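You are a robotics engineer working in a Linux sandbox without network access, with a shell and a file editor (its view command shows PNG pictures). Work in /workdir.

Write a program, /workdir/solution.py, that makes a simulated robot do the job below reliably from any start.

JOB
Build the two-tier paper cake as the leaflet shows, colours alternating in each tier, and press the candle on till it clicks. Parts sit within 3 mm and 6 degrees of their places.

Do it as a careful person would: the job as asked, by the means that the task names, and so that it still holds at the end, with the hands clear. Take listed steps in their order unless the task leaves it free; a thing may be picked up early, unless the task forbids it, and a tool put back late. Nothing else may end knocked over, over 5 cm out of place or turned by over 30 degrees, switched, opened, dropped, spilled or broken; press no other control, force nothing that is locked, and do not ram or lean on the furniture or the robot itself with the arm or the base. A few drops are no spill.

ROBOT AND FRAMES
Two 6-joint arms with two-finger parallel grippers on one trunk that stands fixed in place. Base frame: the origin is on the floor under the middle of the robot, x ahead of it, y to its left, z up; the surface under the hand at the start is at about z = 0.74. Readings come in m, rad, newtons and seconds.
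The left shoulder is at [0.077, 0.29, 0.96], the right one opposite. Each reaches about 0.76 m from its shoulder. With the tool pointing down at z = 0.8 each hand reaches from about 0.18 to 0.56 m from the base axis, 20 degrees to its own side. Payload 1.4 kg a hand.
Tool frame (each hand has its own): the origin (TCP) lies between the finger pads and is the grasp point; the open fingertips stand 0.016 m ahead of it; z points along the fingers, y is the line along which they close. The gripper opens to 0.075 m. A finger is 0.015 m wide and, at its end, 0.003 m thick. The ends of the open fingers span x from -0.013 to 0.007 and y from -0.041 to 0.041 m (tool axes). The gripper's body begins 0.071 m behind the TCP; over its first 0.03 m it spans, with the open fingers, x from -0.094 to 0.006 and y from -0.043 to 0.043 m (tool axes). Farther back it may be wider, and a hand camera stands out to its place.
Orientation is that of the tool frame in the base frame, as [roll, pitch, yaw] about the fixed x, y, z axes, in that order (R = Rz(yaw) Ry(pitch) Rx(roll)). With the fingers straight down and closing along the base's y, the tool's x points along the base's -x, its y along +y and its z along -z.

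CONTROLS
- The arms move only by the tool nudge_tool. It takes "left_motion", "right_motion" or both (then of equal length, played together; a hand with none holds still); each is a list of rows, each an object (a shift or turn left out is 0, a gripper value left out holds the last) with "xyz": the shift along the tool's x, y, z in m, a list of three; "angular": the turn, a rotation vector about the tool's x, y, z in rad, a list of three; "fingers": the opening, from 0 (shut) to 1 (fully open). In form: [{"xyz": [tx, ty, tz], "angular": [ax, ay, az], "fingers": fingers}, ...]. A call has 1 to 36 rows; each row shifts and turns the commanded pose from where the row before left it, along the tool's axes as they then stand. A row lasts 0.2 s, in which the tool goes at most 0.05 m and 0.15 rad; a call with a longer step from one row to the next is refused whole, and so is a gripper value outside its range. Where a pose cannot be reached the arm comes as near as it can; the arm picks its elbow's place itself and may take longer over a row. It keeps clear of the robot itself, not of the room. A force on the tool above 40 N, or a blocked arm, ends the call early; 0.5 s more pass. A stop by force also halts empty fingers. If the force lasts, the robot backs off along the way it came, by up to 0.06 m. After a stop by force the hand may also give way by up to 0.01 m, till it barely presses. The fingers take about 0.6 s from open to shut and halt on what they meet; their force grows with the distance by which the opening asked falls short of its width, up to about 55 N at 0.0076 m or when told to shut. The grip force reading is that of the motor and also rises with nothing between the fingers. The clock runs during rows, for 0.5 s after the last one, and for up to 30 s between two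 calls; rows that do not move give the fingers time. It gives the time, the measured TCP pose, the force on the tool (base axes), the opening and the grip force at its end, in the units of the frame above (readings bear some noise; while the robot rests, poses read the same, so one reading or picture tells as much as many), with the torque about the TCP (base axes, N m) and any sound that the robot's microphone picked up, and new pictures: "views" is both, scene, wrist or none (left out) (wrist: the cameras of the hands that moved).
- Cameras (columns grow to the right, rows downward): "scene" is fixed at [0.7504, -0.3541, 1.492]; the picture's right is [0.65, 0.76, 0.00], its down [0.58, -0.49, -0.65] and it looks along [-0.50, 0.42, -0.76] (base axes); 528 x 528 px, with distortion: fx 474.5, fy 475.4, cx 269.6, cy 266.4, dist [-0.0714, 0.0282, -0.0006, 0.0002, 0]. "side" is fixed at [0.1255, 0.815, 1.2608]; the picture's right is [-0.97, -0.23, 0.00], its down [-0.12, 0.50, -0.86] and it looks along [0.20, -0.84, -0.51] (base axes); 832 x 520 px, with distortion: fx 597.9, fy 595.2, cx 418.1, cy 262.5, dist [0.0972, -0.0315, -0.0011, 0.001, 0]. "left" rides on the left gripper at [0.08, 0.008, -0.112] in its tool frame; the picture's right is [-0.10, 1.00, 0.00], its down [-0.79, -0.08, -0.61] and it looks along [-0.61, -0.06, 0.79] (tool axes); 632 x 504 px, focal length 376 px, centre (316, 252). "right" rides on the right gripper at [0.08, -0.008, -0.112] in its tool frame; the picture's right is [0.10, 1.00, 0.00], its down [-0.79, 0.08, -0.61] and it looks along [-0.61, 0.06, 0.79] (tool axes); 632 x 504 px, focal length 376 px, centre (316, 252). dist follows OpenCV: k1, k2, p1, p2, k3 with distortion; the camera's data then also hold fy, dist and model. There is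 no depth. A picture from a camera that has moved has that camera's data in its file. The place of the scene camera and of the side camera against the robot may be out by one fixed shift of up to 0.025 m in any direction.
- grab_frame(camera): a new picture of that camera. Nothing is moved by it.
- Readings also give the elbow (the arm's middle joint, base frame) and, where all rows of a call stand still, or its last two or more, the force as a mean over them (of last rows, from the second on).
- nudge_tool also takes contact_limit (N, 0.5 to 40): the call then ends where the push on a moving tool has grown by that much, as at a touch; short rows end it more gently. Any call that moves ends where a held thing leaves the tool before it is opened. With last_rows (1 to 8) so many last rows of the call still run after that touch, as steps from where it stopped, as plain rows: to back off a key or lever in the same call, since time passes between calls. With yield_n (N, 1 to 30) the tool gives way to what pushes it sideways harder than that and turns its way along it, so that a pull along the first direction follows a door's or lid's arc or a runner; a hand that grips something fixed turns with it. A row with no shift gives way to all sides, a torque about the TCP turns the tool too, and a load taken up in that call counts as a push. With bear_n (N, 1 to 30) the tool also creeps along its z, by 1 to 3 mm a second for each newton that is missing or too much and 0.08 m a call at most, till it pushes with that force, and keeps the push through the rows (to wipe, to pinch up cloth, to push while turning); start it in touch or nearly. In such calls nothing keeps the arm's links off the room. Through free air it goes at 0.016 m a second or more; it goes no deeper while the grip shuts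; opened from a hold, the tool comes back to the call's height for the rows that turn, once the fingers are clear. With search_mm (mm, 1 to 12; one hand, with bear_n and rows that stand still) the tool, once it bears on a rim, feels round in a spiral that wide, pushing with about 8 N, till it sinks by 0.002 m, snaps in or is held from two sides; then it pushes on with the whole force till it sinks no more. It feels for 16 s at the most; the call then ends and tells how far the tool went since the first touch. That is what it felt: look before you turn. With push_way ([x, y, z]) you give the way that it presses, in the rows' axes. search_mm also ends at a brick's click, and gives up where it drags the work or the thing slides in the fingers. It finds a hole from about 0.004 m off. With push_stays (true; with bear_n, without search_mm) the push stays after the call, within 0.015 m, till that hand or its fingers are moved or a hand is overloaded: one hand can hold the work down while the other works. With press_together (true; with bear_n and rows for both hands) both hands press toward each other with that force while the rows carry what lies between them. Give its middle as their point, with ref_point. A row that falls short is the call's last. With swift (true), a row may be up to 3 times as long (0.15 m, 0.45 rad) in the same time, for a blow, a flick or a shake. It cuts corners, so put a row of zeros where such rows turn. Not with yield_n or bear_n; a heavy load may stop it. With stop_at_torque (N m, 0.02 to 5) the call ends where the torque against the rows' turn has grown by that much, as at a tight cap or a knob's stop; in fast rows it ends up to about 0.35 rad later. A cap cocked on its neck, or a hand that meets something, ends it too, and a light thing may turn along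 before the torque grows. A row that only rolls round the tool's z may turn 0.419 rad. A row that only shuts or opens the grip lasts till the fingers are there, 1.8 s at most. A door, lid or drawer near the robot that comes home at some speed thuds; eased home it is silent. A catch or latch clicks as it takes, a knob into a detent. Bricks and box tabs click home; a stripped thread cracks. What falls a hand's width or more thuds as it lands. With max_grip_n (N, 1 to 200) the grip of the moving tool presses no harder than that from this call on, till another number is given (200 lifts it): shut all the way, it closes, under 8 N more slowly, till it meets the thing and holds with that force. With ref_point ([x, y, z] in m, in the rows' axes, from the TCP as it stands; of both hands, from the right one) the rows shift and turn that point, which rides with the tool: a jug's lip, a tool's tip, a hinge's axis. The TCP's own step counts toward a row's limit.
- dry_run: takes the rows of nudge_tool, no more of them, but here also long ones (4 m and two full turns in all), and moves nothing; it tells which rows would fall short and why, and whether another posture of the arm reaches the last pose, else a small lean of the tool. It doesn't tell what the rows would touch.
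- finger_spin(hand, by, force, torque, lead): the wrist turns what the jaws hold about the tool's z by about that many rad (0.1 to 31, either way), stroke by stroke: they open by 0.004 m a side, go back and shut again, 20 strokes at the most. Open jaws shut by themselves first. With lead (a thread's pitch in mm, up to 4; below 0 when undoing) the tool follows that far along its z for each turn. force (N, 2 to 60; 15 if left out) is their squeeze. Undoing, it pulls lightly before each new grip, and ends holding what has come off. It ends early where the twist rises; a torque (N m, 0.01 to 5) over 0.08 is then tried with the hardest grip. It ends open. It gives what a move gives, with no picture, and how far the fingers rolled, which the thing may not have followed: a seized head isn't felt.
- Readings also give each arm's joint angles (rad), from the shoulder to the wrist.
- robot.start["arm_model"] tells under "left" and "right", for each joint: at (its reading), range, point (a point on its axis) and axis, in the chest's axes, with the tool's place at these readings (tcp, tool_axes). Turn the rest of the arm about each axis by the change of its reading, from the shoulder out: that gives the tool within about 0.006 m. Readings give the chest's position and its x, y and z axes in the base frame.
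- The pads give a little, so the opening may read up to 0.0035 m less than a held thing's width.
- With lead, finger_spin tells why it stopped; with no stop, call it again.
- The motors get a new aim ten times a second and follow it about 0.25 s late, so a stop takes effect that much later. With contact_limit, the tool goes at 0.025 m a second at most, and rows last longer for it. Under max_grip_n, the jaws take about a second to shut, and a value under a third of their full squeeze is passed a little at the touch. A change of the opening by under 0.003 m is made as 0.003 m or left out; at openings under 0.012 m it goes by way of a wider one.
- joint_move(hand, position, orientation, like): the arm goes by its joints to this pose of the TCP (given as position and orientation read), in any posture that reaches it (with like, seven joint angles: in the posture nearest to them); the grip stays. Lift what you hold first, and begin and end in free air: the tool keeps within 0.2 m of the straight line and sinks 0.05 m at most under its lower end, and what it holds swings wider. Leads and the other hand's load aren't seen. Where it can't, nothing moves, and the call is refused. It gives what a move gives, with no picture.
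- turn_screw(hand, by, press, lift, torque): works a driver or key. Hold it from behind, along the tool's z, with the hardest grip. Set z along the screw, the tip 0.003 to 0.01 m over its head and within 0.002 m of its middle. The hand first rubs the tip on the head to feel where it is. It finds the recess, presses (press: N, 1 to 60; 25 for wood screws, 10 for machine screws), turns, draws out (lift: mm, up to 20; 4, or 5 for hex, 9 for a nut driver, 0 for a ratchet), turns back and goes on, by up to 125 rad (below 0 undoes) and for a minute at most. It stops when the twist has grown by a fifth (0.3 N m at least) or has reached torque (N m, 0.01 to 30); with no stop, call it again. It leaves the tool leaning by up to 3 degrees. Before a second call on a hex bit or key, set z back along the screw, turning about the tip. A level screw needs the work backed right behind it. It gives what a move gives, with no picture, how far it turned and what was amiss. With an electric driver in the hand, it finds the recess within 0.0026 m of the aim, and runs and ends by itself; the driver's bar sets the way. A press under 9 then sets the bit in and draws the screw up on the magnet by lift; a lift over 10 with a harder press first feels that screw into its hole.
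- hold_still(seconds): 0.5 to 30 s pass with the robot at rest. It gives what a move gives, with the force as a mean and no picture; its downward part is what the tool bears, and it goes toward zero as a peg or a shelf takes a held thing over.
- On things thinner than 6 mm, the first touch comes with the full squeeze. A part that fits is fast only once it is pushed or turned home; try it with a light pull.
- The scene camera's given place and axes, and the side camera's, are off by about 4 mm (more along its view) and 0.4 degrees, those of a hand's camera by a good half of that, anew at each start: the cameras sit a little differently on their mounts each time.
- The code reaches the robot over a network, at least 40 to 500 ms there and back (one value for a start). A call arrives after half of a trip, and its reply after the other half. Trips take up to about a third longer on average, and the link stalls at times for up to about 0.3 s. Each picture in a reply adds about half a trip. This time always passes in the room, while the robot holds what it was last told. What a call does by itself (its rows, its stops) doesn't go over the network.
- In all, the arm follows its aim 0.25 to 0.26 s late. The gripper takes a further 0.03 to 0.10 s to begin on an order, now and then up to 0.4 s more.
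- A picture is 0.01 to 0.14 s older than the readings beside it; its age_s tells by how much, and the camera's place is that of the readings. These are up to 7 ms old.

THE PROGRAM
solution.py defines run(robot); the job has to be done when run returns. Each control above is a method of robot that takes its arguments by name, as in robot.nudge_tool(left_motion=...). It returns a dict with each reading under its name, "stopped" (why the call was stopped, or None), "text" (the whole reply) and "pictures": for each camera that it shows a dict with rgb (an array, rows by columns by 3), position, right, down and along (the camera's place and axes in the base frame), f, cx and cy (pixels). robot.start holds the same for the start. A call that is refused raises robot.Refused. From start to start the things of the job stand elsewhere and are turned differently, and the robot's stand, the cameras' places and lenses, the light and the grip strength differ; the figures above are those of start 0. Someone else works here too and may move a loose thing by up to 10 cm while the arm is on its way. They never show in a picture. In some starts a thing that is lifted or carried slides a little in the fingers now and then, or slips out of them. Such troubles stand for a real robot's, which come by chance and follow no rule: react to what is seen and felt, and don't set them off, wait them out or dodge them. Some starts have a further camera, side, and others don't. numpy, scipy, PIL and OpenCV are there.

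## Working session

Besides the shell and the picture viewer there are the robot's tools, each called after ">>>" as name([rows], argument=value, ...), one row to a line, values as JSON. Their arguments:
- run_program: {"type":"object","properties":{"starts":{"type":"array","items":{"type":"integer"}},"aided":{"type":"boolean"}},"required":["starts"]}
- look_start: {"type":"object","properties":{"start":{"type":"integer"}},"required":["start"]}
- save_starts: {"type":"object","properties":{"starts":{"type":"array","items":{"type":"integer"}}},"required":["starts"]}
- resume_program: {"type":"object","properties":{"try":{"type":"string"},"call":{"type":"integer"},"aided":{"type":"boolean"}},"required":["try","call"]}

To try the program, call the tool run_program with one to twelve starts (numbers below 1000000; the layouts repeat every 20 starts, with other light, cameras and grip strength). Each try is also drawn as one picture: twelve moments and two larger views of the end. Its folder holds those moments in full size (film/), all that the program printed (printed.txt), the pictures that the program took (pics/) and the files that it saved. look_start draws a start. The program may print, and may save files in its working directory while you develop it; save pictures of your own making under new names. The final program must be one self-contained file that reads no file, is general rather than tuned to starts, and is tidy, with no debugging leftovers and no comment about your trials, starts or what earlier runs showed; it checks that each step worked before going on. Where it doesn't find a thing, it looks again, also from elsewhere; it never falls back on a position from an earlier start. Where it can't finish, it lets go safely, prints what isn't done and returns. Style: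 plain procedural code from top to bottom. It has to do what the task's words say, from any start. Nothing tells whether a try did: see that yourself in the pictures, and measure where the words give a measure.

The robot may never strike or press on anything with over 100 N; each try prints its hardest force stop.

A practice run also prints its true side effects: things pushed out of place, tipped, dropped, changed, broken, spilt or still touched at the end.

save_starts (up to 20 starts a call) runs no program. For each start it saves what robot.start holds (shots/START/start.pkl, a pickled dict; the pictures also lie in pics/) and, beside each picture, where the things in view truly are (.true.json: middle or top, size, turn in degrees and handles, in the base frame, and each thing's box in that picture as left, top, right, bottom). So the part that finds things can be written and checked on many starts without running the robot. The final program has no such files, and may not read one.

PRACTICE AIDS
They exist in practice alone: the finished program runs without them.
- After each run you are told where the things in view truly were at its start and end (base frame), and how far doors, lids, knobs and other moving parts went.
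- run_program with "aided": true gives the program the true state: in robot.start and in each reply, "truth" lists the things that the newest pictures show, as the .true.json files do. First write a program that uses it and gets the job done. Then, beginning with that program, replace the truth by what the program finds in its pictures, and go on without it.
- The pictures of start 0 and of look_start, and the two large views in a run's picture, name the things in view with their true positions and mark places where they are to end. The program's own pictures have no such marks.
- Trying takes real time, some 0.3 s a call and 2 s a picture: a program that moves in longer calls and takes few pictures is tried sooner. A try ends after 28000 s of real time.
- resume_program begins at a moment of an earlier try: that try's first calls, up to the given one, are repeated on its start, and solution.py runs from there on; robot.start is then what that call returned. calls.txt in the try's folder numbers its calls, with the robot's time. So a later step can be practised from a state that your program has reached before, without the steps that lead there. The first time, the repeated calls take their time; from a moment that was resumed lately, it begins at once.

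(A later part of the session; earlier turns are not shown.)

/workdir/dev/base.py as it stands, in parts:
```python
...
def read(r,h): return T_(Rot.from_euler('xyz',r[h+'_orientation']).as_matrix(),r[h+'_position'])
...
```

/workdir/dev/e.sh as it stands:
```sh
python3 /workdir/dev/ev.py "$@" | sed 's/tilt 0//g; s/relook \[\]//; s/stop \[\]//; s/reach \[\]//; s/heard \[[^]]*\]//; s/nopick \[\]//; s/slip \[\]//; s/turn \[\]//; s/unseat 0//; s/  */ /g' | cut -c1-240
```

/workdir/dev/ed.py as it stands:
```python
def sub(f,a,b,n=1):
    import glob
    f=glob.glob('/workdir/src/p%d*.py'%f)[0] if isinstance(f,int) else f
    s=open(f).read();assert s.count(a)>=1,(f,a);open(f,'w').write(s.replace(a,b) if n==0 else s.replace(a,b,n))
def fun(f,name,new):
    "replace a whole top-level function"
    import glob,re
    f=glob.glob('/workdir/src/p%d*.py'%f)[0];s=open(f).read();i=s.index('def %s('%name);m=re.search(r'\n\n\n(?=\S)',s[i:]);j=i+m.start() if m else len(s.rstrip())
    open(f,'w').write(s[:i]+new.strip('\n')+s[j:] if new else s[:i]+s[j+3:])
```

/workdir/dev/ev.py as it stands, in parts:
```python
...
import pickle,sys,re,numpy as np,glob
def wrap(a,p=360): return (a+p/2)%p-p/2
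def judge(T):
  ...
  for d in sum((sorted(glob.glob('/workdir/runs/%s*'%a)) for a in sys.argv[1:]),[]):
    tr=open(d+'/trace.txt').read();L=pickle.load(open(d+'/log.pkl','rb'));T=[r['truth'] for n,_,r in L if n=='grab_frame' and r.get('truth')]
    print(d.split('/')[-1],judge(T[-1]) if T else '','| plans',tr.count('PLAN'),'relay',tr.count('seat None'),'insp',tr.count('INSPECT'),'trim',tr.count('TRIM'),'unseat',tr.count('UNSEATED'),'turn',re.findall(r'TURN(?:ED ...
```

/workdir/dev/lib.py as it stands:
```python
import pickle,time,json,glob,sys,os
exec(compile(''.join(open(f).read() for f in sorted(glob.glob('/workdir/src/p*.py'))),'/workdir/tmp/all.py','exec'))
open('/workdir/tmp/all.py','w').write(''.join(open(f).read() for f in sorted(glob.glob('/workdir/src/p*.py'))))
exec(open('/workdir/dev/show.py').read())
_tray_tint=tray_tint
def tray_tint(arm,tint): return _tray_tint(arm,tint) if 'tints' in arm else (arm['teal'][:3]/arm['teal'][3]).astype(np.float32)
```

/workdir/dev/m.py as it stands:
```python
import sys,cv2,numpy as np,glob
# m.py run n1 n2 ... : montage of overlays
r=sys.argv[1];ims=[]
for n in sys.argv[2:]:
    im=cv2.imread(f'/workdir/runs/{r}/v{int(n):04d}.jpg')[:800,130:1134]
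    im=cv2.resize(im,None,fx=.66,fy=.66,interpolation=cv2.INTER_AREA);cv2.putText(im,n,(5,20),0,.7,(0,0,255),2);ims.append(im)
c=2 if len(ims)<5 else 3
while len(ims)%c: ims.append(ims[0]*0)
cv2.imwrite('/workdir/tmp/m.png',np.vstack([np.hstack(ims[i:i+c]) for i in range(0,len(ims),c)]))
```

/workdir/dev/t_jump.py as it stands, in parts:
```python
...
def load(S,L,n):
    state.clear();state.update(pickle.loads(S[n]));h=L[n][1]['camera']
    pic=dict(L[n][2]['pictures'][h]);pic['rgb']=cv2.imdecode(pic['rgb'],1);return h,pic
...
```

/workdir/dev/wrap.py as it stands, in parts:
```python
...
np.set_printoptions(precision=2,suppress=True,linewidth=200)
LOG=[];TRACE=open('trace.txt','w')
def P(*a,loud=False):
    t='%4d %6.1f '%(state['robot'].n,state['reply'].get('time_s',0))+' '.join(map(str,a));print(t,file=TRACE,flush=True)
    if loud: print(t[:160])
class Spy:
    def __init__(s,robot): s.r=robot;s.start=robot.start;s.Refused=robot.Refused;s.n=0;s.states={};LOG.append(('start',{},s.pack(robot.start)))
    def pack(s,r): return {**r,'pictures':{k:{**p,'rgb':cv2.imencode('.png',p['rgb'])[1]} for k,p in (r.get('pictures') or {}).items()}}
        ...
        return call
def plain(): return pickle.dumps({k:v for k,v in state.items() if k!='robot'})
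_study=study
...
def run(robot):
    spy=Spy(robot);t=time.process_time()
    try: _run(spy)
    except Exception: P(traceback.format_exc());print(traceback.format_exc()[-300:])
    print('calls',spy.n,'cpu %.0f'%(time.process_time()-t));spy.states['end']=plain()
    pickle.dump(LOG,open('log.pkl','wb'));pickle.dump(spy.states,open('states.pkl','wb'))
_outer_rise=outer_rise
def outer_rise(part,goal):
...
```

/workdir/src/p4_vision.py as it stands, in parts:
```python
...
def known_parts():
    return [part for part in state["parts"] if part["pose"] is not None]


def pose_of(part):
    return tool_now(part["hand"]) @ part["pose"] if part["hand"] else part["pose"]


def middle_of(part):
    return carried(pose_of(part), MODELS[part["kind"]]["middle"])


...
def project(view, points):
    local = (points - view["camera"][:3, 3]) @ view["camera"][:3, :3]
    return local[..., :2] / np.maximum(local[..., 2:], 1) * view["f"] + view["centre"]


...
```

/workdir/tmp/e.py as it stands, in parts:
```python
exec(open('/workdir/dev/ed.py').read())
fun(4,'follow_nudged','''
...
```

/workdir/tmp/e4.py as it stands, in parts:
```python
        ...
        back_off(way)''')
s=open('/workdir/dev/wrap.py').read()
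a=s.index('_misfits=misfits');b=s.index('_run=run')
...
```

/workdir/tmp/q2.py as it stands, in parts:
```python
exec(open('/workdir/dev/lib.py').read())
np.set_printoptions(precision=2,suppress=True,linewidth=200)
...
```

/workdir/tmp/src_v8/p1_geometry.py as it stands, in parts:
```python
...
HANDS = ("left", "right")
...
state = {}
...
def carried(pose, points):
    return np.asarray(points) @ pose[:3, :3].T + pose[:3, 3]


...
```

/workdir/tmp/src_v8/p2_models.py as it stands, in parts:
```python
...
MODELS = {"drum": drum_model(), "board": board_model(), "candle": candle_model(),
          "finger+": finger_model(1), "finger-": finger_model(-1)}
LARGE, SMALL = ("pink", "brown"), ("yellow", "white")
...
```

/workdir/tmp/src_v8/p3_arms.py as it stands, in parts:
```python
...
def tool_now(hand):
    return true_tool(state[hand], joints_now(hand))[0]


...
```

```bash
cd /workdir && cat > tmp/e1.py <<'E'
exec(open('/workdir/dev/ed.py').read())
W='/workdir/dev/wrap.py'
sub(W,"LOG=[];TRACE=open('trace.txt','w')","""TRACE=open('trace.txt','w')
class Stream:
    def __init__(s,name): s.f=open(name,'wb')
    def append(s,x): pickle.dump(x,s.f);s.f.flush()
    def __setitem__(s,k,x): s.append((k,x))
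LOG=Stream('log.stream')""")
sub(W,"s.states={};","s.states=Stream('states.stream');")
sub(W,"\n    pickle.dump(LOG,open('log.pkl','wb'));pickle.dump(spy.states,open('states.pkl','wb'))","")
sub(W,"def plain(): return pickle.dumps({k:v for k,v in state.items() if k!='robot'})","def plain(): return pickle.dumps({k:({**v,'pictures':{}} if k=='reply' else {**v,'tints':v['tints'].astype(np.float16)} if k in HANDS else v) for k,v in state.items() if k!='robot'})")
sub(W,"print('calls',spy.n,'cpu %.0f'%(time.process_time()-t))","import resource;print('calls',spy.n,'cpu %.0f'%(time.process_time()-t),'MB',resource.getrusage(0).ru_maxrss//1024)")
open('/workdir/dev/io_.py','w').write('''import pickle,os
def stream(f):
    f=open(f,'rb');out=[]
    while True:
        try: out.append(pickle.load(f))
        except Exception: return out
def rundir(d): return d if d[0]=='/' else '/workdir/runs/'+d
def load_log(d):
    d=rundir(d);return stream(d+'/log.stream') if os.path.exists(d+'/log.stream') else pickle.load(open(d+'/log.pkl','rb'))
def load_states(d):
    d=rundir(d);return dict(stream(d+'/states.stream')) if os.path.exists(d+'/states.stream') else pickle.load(open(d+'/states.pkl','rb'))
''')
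open('/workdir/dev/lib.py','a').write('''exec(open('/workdir/dev/io_.py').read())
def set_state(S,n):
    state.clear();state.update(pickle.loads(S[n]))
    for h in HANDS: state[h]['tints']=state[h]['tints'].astype(np.float32)
def picture_of(L,n):
    h=L[n][1]['camera'];pic=dict(L[n][2]['pictures'][h]);pic['rgb']=cv2.imdecode(pic['rgb'],1);return h,pic
def idx(part): return [q is part for q in state['parts']].index(True)
''')
sub('/workdir/dev/ev.py',"L=pickle.load(open(d+'/log.pkl','rb'))","L=load_log(d)")
sub('/workdir/dev/ev.py',"def wrap(","exec(open('/workdir/dev/io_.py').read())\ndef wrap(")
E
python3 tmp/e1.py; for s in 310 312 314 315 317 318 319; do bash dev/e.sh 038_start$s; done; grep -n "?" runs/038_start313/trace.txt | grep " [12]:0...?" | head -5 | cut -c1-200; grep -c RELOOK runs/038*/trace.txt; tail -n 32 runs/038_start320/trace.txt | cut -c1-170
```

```text
038_start310 large 8/8 max 1.7mm 0.6deg small 6/6 max 2.0mm 1.3deg phase -0.3 | plans 16 relay 0 insp 5 trim 0 est 1.1/1.8 [] OK
038_start312 large 8/8 max 1.4mm 1.1deg small 6/6 max 1.2mm 1.7deg phase 1.8 | plans 16 relay 0 insp 5 trim 0 est 1.4/2.7 [] OK
038_start314 large 8/8 max 1.3mm 0.9deg small 6/6 max 1.2mm 2.0deg phase -0.1 | plans 17 relay 0 insp 5 trim 0 relook ['565'] nopick ['56'] est 1.5/1.6 [] OK
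038_start315 large 8/8 max 1.4mm 1.1deg small 6/6 max 1.8mm 0.9deg phase 1.2 | plans 16 relay 0 insp 5 trim 0 est 1.3/1.7 [] OK
038_start317 large 8/8 max 1.6mm 1.3deg small 6/6 max 1.3mm 2.5deg phase 2.2 | plans 16 relay 0 insp 5 trim 0 est 1.2/1.6 [] OK
038_start318 large 8/8 max 2.0mm 0.9deg small 6/6 max 2.3mm 1.7deg phase 1.7 | plans 16 relay 0 insp 5 trim 0 est 1.5/1.4 [] OK
038_start319 large 8/8 max 1.1mm 0.7deg small 6/6 max 0.9mm 1.3deg phase 1.6 | plans 18 relay 1 insp 5 trim 0 nopick ['401'] est 1.8/1.6 [] OK
331: 401  828.6 look right 1:0.39? 2:0.43? 3:0.50 4:0.68 5:0.59 6:0.46 7:0.14 held [28.9  0.1 37.9] [  17.5 -133.8   -7.1]
333: 404  835.0 look right 1:0.55? 2:0.57? 5:0.63 7:0.52 9:0.79 
349: 424  887.6 look left 0:0.78 1:0.68? 2:0.78? 3:0.79 5:0.77 6:0.73 9:0.81 held [  5.1 -34.9  53.6] [-133.5 -101.3   21.3]
351: 426  890.9 look left 0:0.73 1:0.64? 2:0.77? 3:0.70 4:0.74 5:0.77 6:0.73 9:0.82 held [  5.1 -34.9  53.6] [-133.5 -101.3   21.3]
355: 432  902.1 look left 0:0.78 1:0.59? 2:0.79? 3:0.75 4:0.76 5:0.72 6:0.69 9:0.81 held [  5.1 -34.9  53.6] [-133.5 -101.3   21.3]
runs/038_start310/trace.txt:0
runs/038_start311/trace.txt:0
runs/038_start312/trace.txt:0
runs/038_start313/trace.txt:0
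runs/038_start314/trace.txt:1
runs/038_start315/trace.txt:0
runs/038_start316/trace.txt:0
runs/038_start317/trace.txt:0
runs/038_start318/trace.txt:0
runs/038_start319/trace.txt:0
runs/038_start320/trace.txt:0
runs/038_start321/trace.txt:0
 350  677.0 travel right [ 250. -360.  960.] [-0.7  1.6 -0.7 -0.   0.3 -0.4] q [-0.22 -0.07  1.98  1.24  1.61 -0.28]
 352  682.2 travel left [370.  86. 962.] [-0.4 -0.5  3.1 -0.3  0.  -0. ] q [0.59 0.61 1.09 1.46 1.6  0.23]
 353  682.2 look left 1:0.84 2:0.75 5:0.76 7:0.81 9:0.82 10:0.73 16:0.75 
 354  687.4 travel left [458.  94. 950.] [-1.   0.2  2.4 -0.3  0.   0.1] q [0.48 0.73 0.93 1.3  1.65 0.21]
 355  687.4 look left 16:0.80 
 357  695.5 travel left [250.  82. 965.] [-0.9  0.2 -0.7 -0.   0.4  0.3] q [0.8  0.34 1.52 1.41 1.56 0.29]
 358  695.5 look left 0:0.79 1:0.82 2:0.81 3:0.82 4:0.82 5:0.76 6:0.75 7:0.79 11:0.78 12:0.79 14:0.78 15:0.82 16:0.75 
 359  702.3 travel left [411. 125. 888.] [ 0.7 -0.7  2.3 -0.1 -0.4 -0.2] q [0.39 0.73 1.2  1.3  1.55 0.6 ]
 360  702.3 look left 0:0.70 1:0.84 
 361  708.0 travel left [412.  73. 888.] [-1.1  0.6  0.5 -0.2 -0.2 -0.2] q [0.5  0.86 0.99 1.39 1.54 0.64]
 362  708.0 look left 0:0.49 1:0.84 16:0.76 
 363  717.1 travel left [334. 264. 888.] [ 0.3  0.1  0.6 -0.1 -0.  -0. ] q [0.05 0.3  1.88 1.08 1.56 0.47]
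 364  717.1 look left 0:0.67 7:0.80 
 365  723.4 travel left [474. 264. 888.] [-0.1 -0.2  4.  -0.1 -0.3 -0.1] q [0.03 0.86 0.99 1.41 1.56 0.47]
 366  723.4 look left  
 369  733.5 travel left [250. 440. 960.] [ 1.9  0.2 -0.2  0.1 -0.2  0. ] q [-0.51 -0.02  1.93  1.25  1.62 -0.53]
 371  738.8 travel right [ 325. -143.  886.] [-0.2 -0.7  1.1  0.3  0.1 -0.1] q [ 0.58  0.45  1.66  1.13  1.62 -0.28]
 372  738.8 look right 0:0.82 2:0.84 3:0.83 6:0.71 9:0.84 10:0.75 12:0.71 13:0.84 16:0.72 
 373  745.8 travel right [ 455. -152.  886.] [-1.7  0.5 -0.4  0.1 -0.1 -0.2] q [ 0.41  0.83  1.02  1.29  1.6  -0.36]
 374  745.8 look right 0:0.49 9:0.84 16:0.73 
 376  758.6 travel right [ 250. -114.  886.] [ 0.5  1.5  1.7  0.2 -0.1 -0.2] q [ 0.82  0.3   1.87  1.07  1.61 -0.25]
 377  758.6 look right 0:0.59 2:0.83 5:0.77 9:0.82 10:0.78 12:0.78 13:0.83 14:0.86 16:0.74 
 379  767.6 travel right [ 250. -360.  960.] [-0.1 -0.8  0.5 -0.5  0.1 -0.1] q [-0.22 -0.07  1.98  1.24  1.62 -0.29]
 381  773.0 travel left [250. 308. 885.] [ 0.6  0.7  1.1 -0.   0.1  0. ] q [-0.16  0.19  2.11  1.16  1.51  0.31]
 382  773.0 look left 0:0.81 4:0.82 7:0.83 
 384  783.8 travel left [250. 440. 960.] [ 0.5  0.2  0.9 -0.2 -0.1  0.1] q [-0.52 -0.02  1.93  1.26  1.61 -0.53]
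 386  791.2 travel right [ 553. -148.  876.] [-0.7 -1.3 -3.3 -0.   0.4 -0.3] q [ 0.31  1.02  0.72  1.13  1.48 -0.42]
 387  791.2 look right  
 390  812.1 travel right [ 250. -360.  960.] [ 0.8 -0.6  2.  -0.1 -0.1 -0.2] q [-0.23 -0.07  1.97  1.25  1.61 -0.29]
 392  820.1 travel left [555. 239. 877.] [-0.5  0.9 -2.1  0.1  0.5 -0.3] q [0.14 0.88 0.98 1.06 1.78 0.57]
 393  820.1 look left  
 395  833.4 travel left [286. 446. 888.] [ 1.7  0.9 -2.   0.1 -0.1  0.1] q [-0.61  0.28  1.91  1.07  1.59  0.24]
```

```bash
cd /workdir && grep -n "PLAN\|PICK\|!!\|UNSEAT" runs/038_start320/trace.txt | tail -n 6 | cut -c1-200; awk '$1>=296 && $1<=325' runs/038_start320/trace.txt | cut -c1-190 | head -50
```

```text
225: 245  444.4 PICK True gap 18.7 10.6
244: 264  477.1 PLAN left brown#8 seat None lean 18 spin 180 cost 3.21 cpu 11.3
255: 275  509.3 PICK True gap 19.0 13.1
264: 285  524.8 PLAN left brown#8 seat 135 lean 0 spin 180 cost 0.58 cpu 0.9
275: 295  542.1 PICK True gap 19.0 11.7
276: 297  542.1 !! nudge_tool stopped in row 5 (left hand): the held thing left the tool; the commanded pose is now the measured one ['stopped in row 5 (left hand): the held thing left the tool; the c
 297  542.1 !! nudge_tool stopped in row 5 (left hand): the held thing left the tool; the commanded pose is now the measured one ['stopped in row 5 (left hand): the held thing left the tool;
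 300  549.9 glide z942 [-0.6  0.5  1.3 -0.1  0.1  0.1] F [2.5, -1.0, 0.6] gap 33.9
 301  549.9 look left 1:0.85 7:0.76 
 301  549.9 SEATED 1:0.4/0.5 2:0.2/0.6 3:0.4/0.5 4:0.9/0.2 5:1.1/0.4 6:0.7/0.2 7:0.6/0.4 misfits []
 302  556.6 travel left [367. 135. 962.] [-0.5 -0.4 -2.6  0.1  0.3 -0.2] q [0.48 0.49 1.31 1.38 1.6  0.2 ]
 303  556.6 look left 0:0.80 1:0.82 2:0.80 5:0.78 7:0.80 9:0.84 16:0.76 
 304  561.5 travel left [370.  86. 962.] [-1.4 -0.7  1.  -0.1 -0.1  0.2] q [0.59 0.6  1.1  1.45 1.6  0.24]
 305  561.5 look left 1:0.85 2:0.75 5:0.76 7:0.83 9:0.83 10:0.73 16:0.75 
 307  568.0 travel left [311. 264. 965.] [ 1.   1.6 -0.7  0.2 -0.4 -0.2] q [0.15 0.18 1.71 1.36 1.6  0.06]
 308  568.0 look left 0:0.82 1:0.79 2:0.76 3:0.84 4:0.82 5:0.77 7:0.80 
 309  573.6 travel left [430. 264. 962.] [-0.8  0.3  0.6 -0.2 -0.1  0. ] q [0.1  0.56 1.18 1.43 1.61 0.05]
 310  573.6 look left 0:0.73 1:0.80 
 312  582.7 travel left [250. 440. 960.] [-0.3 -0.2 -0.9 -0.3  0.3  0.1] q [-0.52 -0.02  1.94  1.25  1.62 -0.53]
 314  586.7 travel right [ 310. -147.  964.] [ 0.8  0.3 -1.6  0.1  0.5 -0.5] q [0.51 0.36 1.48 1.4  1.57 0.15]
 315  586.7 look right 0:0.68 1:0.78 2:0.85 3:0.84 4:0.84 5:0.71 6:0.73 7:0.78 9:0.84 10:0.76 11:0.79 12:0.75 13:0.85 16:0.71 
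 316  591.3 travel right [ 408. -154.  956.] [ 0.   0.2 -0.8  0.1  0.2 -0. ] q [0.39 0.52 1.24 1.28 1.61 0.12]
 317  591.3 look right 0:0.47 5:0.79 9:0.81 16:0.73 
 319  598.4 travel right [ 250. -111.  964.] [-1.  -0.3  1.1  0.2  0.3 -0.3] q [0.72 0.33 1.54 1.47 1.55 0.15]
 320  598.4 look right 0:0.68 2:0.84 3:0.83 4:0.83 5:0.72 6:0.75 9:0.83 10:0.78 11:0.74 12:0.82 13:0.84 14:0.86 16:0.73 
 322  605.0 travel right [ 250. -360.  960.] [-1.1  1.3 -1.1 -0.1  0.3  0. ] q [-0.22 -0.08  1.99  1.25  1.61 -0.29]
 324  608.3 travel left [250. 293. 966.] [ 0.3 -1.4 -0.3 -0.2  0.2  0. ] q [0.06 0.04 1.91 1.43 1.59 0.04]
 325  608.3 look left 0:0.83 1:0.81 3:0.81 4:0.84 5:0.80 6:0.76 7:0.82 
```

```bash
cd /workdir && python3 dev/m.py 038_start320 294 301 303 358
```

```text
(no output)
```

View /workdir/tmp/m.png

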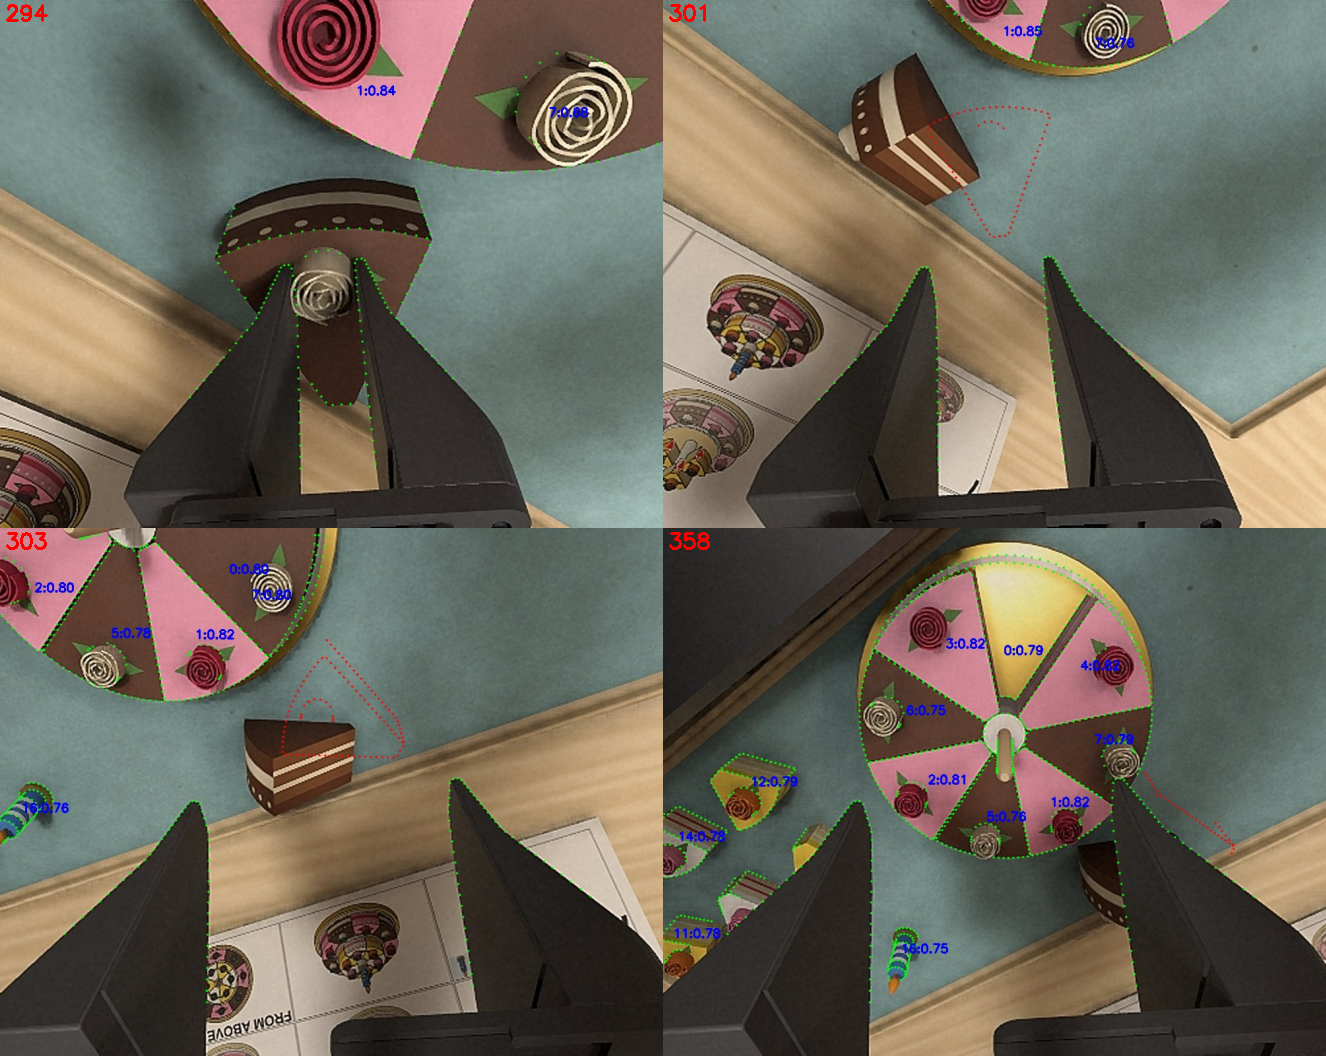

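```bash
cd /workdir && for d in runs/0[1-3]*; do [ -f $d/trace.txt ] || continue; if grep -q "DROP_KINDS" $d/solution.py; then continue; fi; n=$(grep -c "left the tool" $d/trace.txt); [ $n -gt 0 ] && echo "$(basename $d) $(grep -B40 'left the tool' $d/trace.txt | grep -o 'PLAN [a-z]* [a-z]*\|stopped in row [0-9]*' | uniq | awk '/PLAN/{k=$3} /row/{printf "%s:%s ",k,$4}')"; done | tr '\n' ';'; echo; ls -d runs/0[1-3]* | wc -l; cat dev/x_drop.py
```

```text
014_start4 brown: brown:6 brown: brown:7 ;015_start0 pink:8 brown: brown:8 ;017_start0 pink:7 ;021_start0 :16 :6 ;021_start4 :12 ;022_start0 :6 ;022_start4 :7 ;023_start123 pink:7 ;023_start130 pink:6 ;023_start133 brown: brown:7 ;026_start51 brown: brown:6 ;031_start202 pink:7 brown: brown:9 ;032_start225 brown: brown:15 brown: brown:3 brown:7 ;032_start233 pink:7 ;033_start249 brown: brown:7 ;033_start252 pink:5 brown: brown:7 ;033_start253 pink:7 ;033_start254 yellow:7 ;035_start246 brown: brown:1 ;035_start294 brown: brown:25 ;035_start300 yellow:32 ;038_start320 brown: brown:5 ;
151

# dev only: open the fingers on the way, to practise the recovery
DROP={}
_drive0=drive
def drive(hand,aims,gap=None,**o):
    held=held_by(hand)
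    if 'rng' not in DROP:
        DROP['rng']=rng=np.random.default_rng(int(1e4*abs(sum(state['robot'].start['left_position'])+sum(state['robot'].start['pictures']['left']['position'])))+int(state['robot'].start['pictures']['left']['rgb'].sum()))
        DROP['plan']={k:int(rng.integers(*DROP_ROWS)) for k in DROP_KINDS}
    if held and held['seat'] is None and DROP.get('travel') and held['kind'] in DROP['plan']:
        k=min(DROP['plan'].pop(held['kind']),len(aims)-3)
        if k: _drive0(hand,aims[:k])
        z=pose_of(held)[:3,3].round(0)
        _drive0(hand,aims[k:k+3],MODELS[held['kind']]['width']+8)
        P('DROP',held['kind'],'row',k,'at',z,loud=True)
        return _drive0(hand,5*aims[k+2:k+3],0)
    return _drive0(hand,aims,gap,**o)
_travel1=travel
def travel(*a,**k):
    DROP['travel']=True
    try: return _travel1(*a,**k)
    finally: DROP['travel']=False
DROP_KINDS=('board','yellow','candle');DROP_ROWS=(0,9)
```

```bash
cd /workdir && cat > tmp/q4.py <<'E'
exec(open('/workdir/dev/lib.py').read())
d='038_start312';S=load_states(d);L=load_log(d)
best={}
for n in sorted(k for k in S if isinstance(k,int) and k>0):
    if L[n][0]!='grab_frame': continue
    set_state(S,n);h=L[n][1]['camera'];arm=state[h]
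    cam=tool_now(h)@arm['mount'];v={'camera':cam,'f':376,'centre':np.array([316,252])}
    for p in known_parts():
        if p['kind'] in LARGE+SMALL and p['seat'] is None:
            m=middle_of(p);px=project(v,m)
            if not(70<px[0]<560 and 70<px[1]<260): continue
            ray=carried(inv(pose_of(p)),cam[:3,3])-MODELS[p['kind']]['middle'];dist=norm(ray);ray/=dist
            for nm,nn in (('side',np.array([-.4,.9*np.sign(ray[1]),0])),('back',np.array([1,0,0]))):
                s=ray@nn/dist
                if s>best.get((p['kind'],nm),(0,))[0]: best[p['kind'],nm]=(s,n,px,dist)
ims=[]
for nm in('side','back'):
    row=[]
    for k in LARGE+SMALL:
        s,n,px,dist=best[k,nm];im=picture_of(L,n)[1]['rgb'];r=int(376*(55 if k in LARGE else 42)/dist)
        row.append(cv2.resize(cv2.getRectSubPix(im,(2*r,2*r),tuple(map(float,px))),(400,400))[...,::-1])
    ims.append(np.hstack(row))
cv2.imwrite('tmp/m.png',np.vstack(ims))
E
OMP_NUM_THREADS=1 python3 tmp/q4.py
```

```text
(no output)
```

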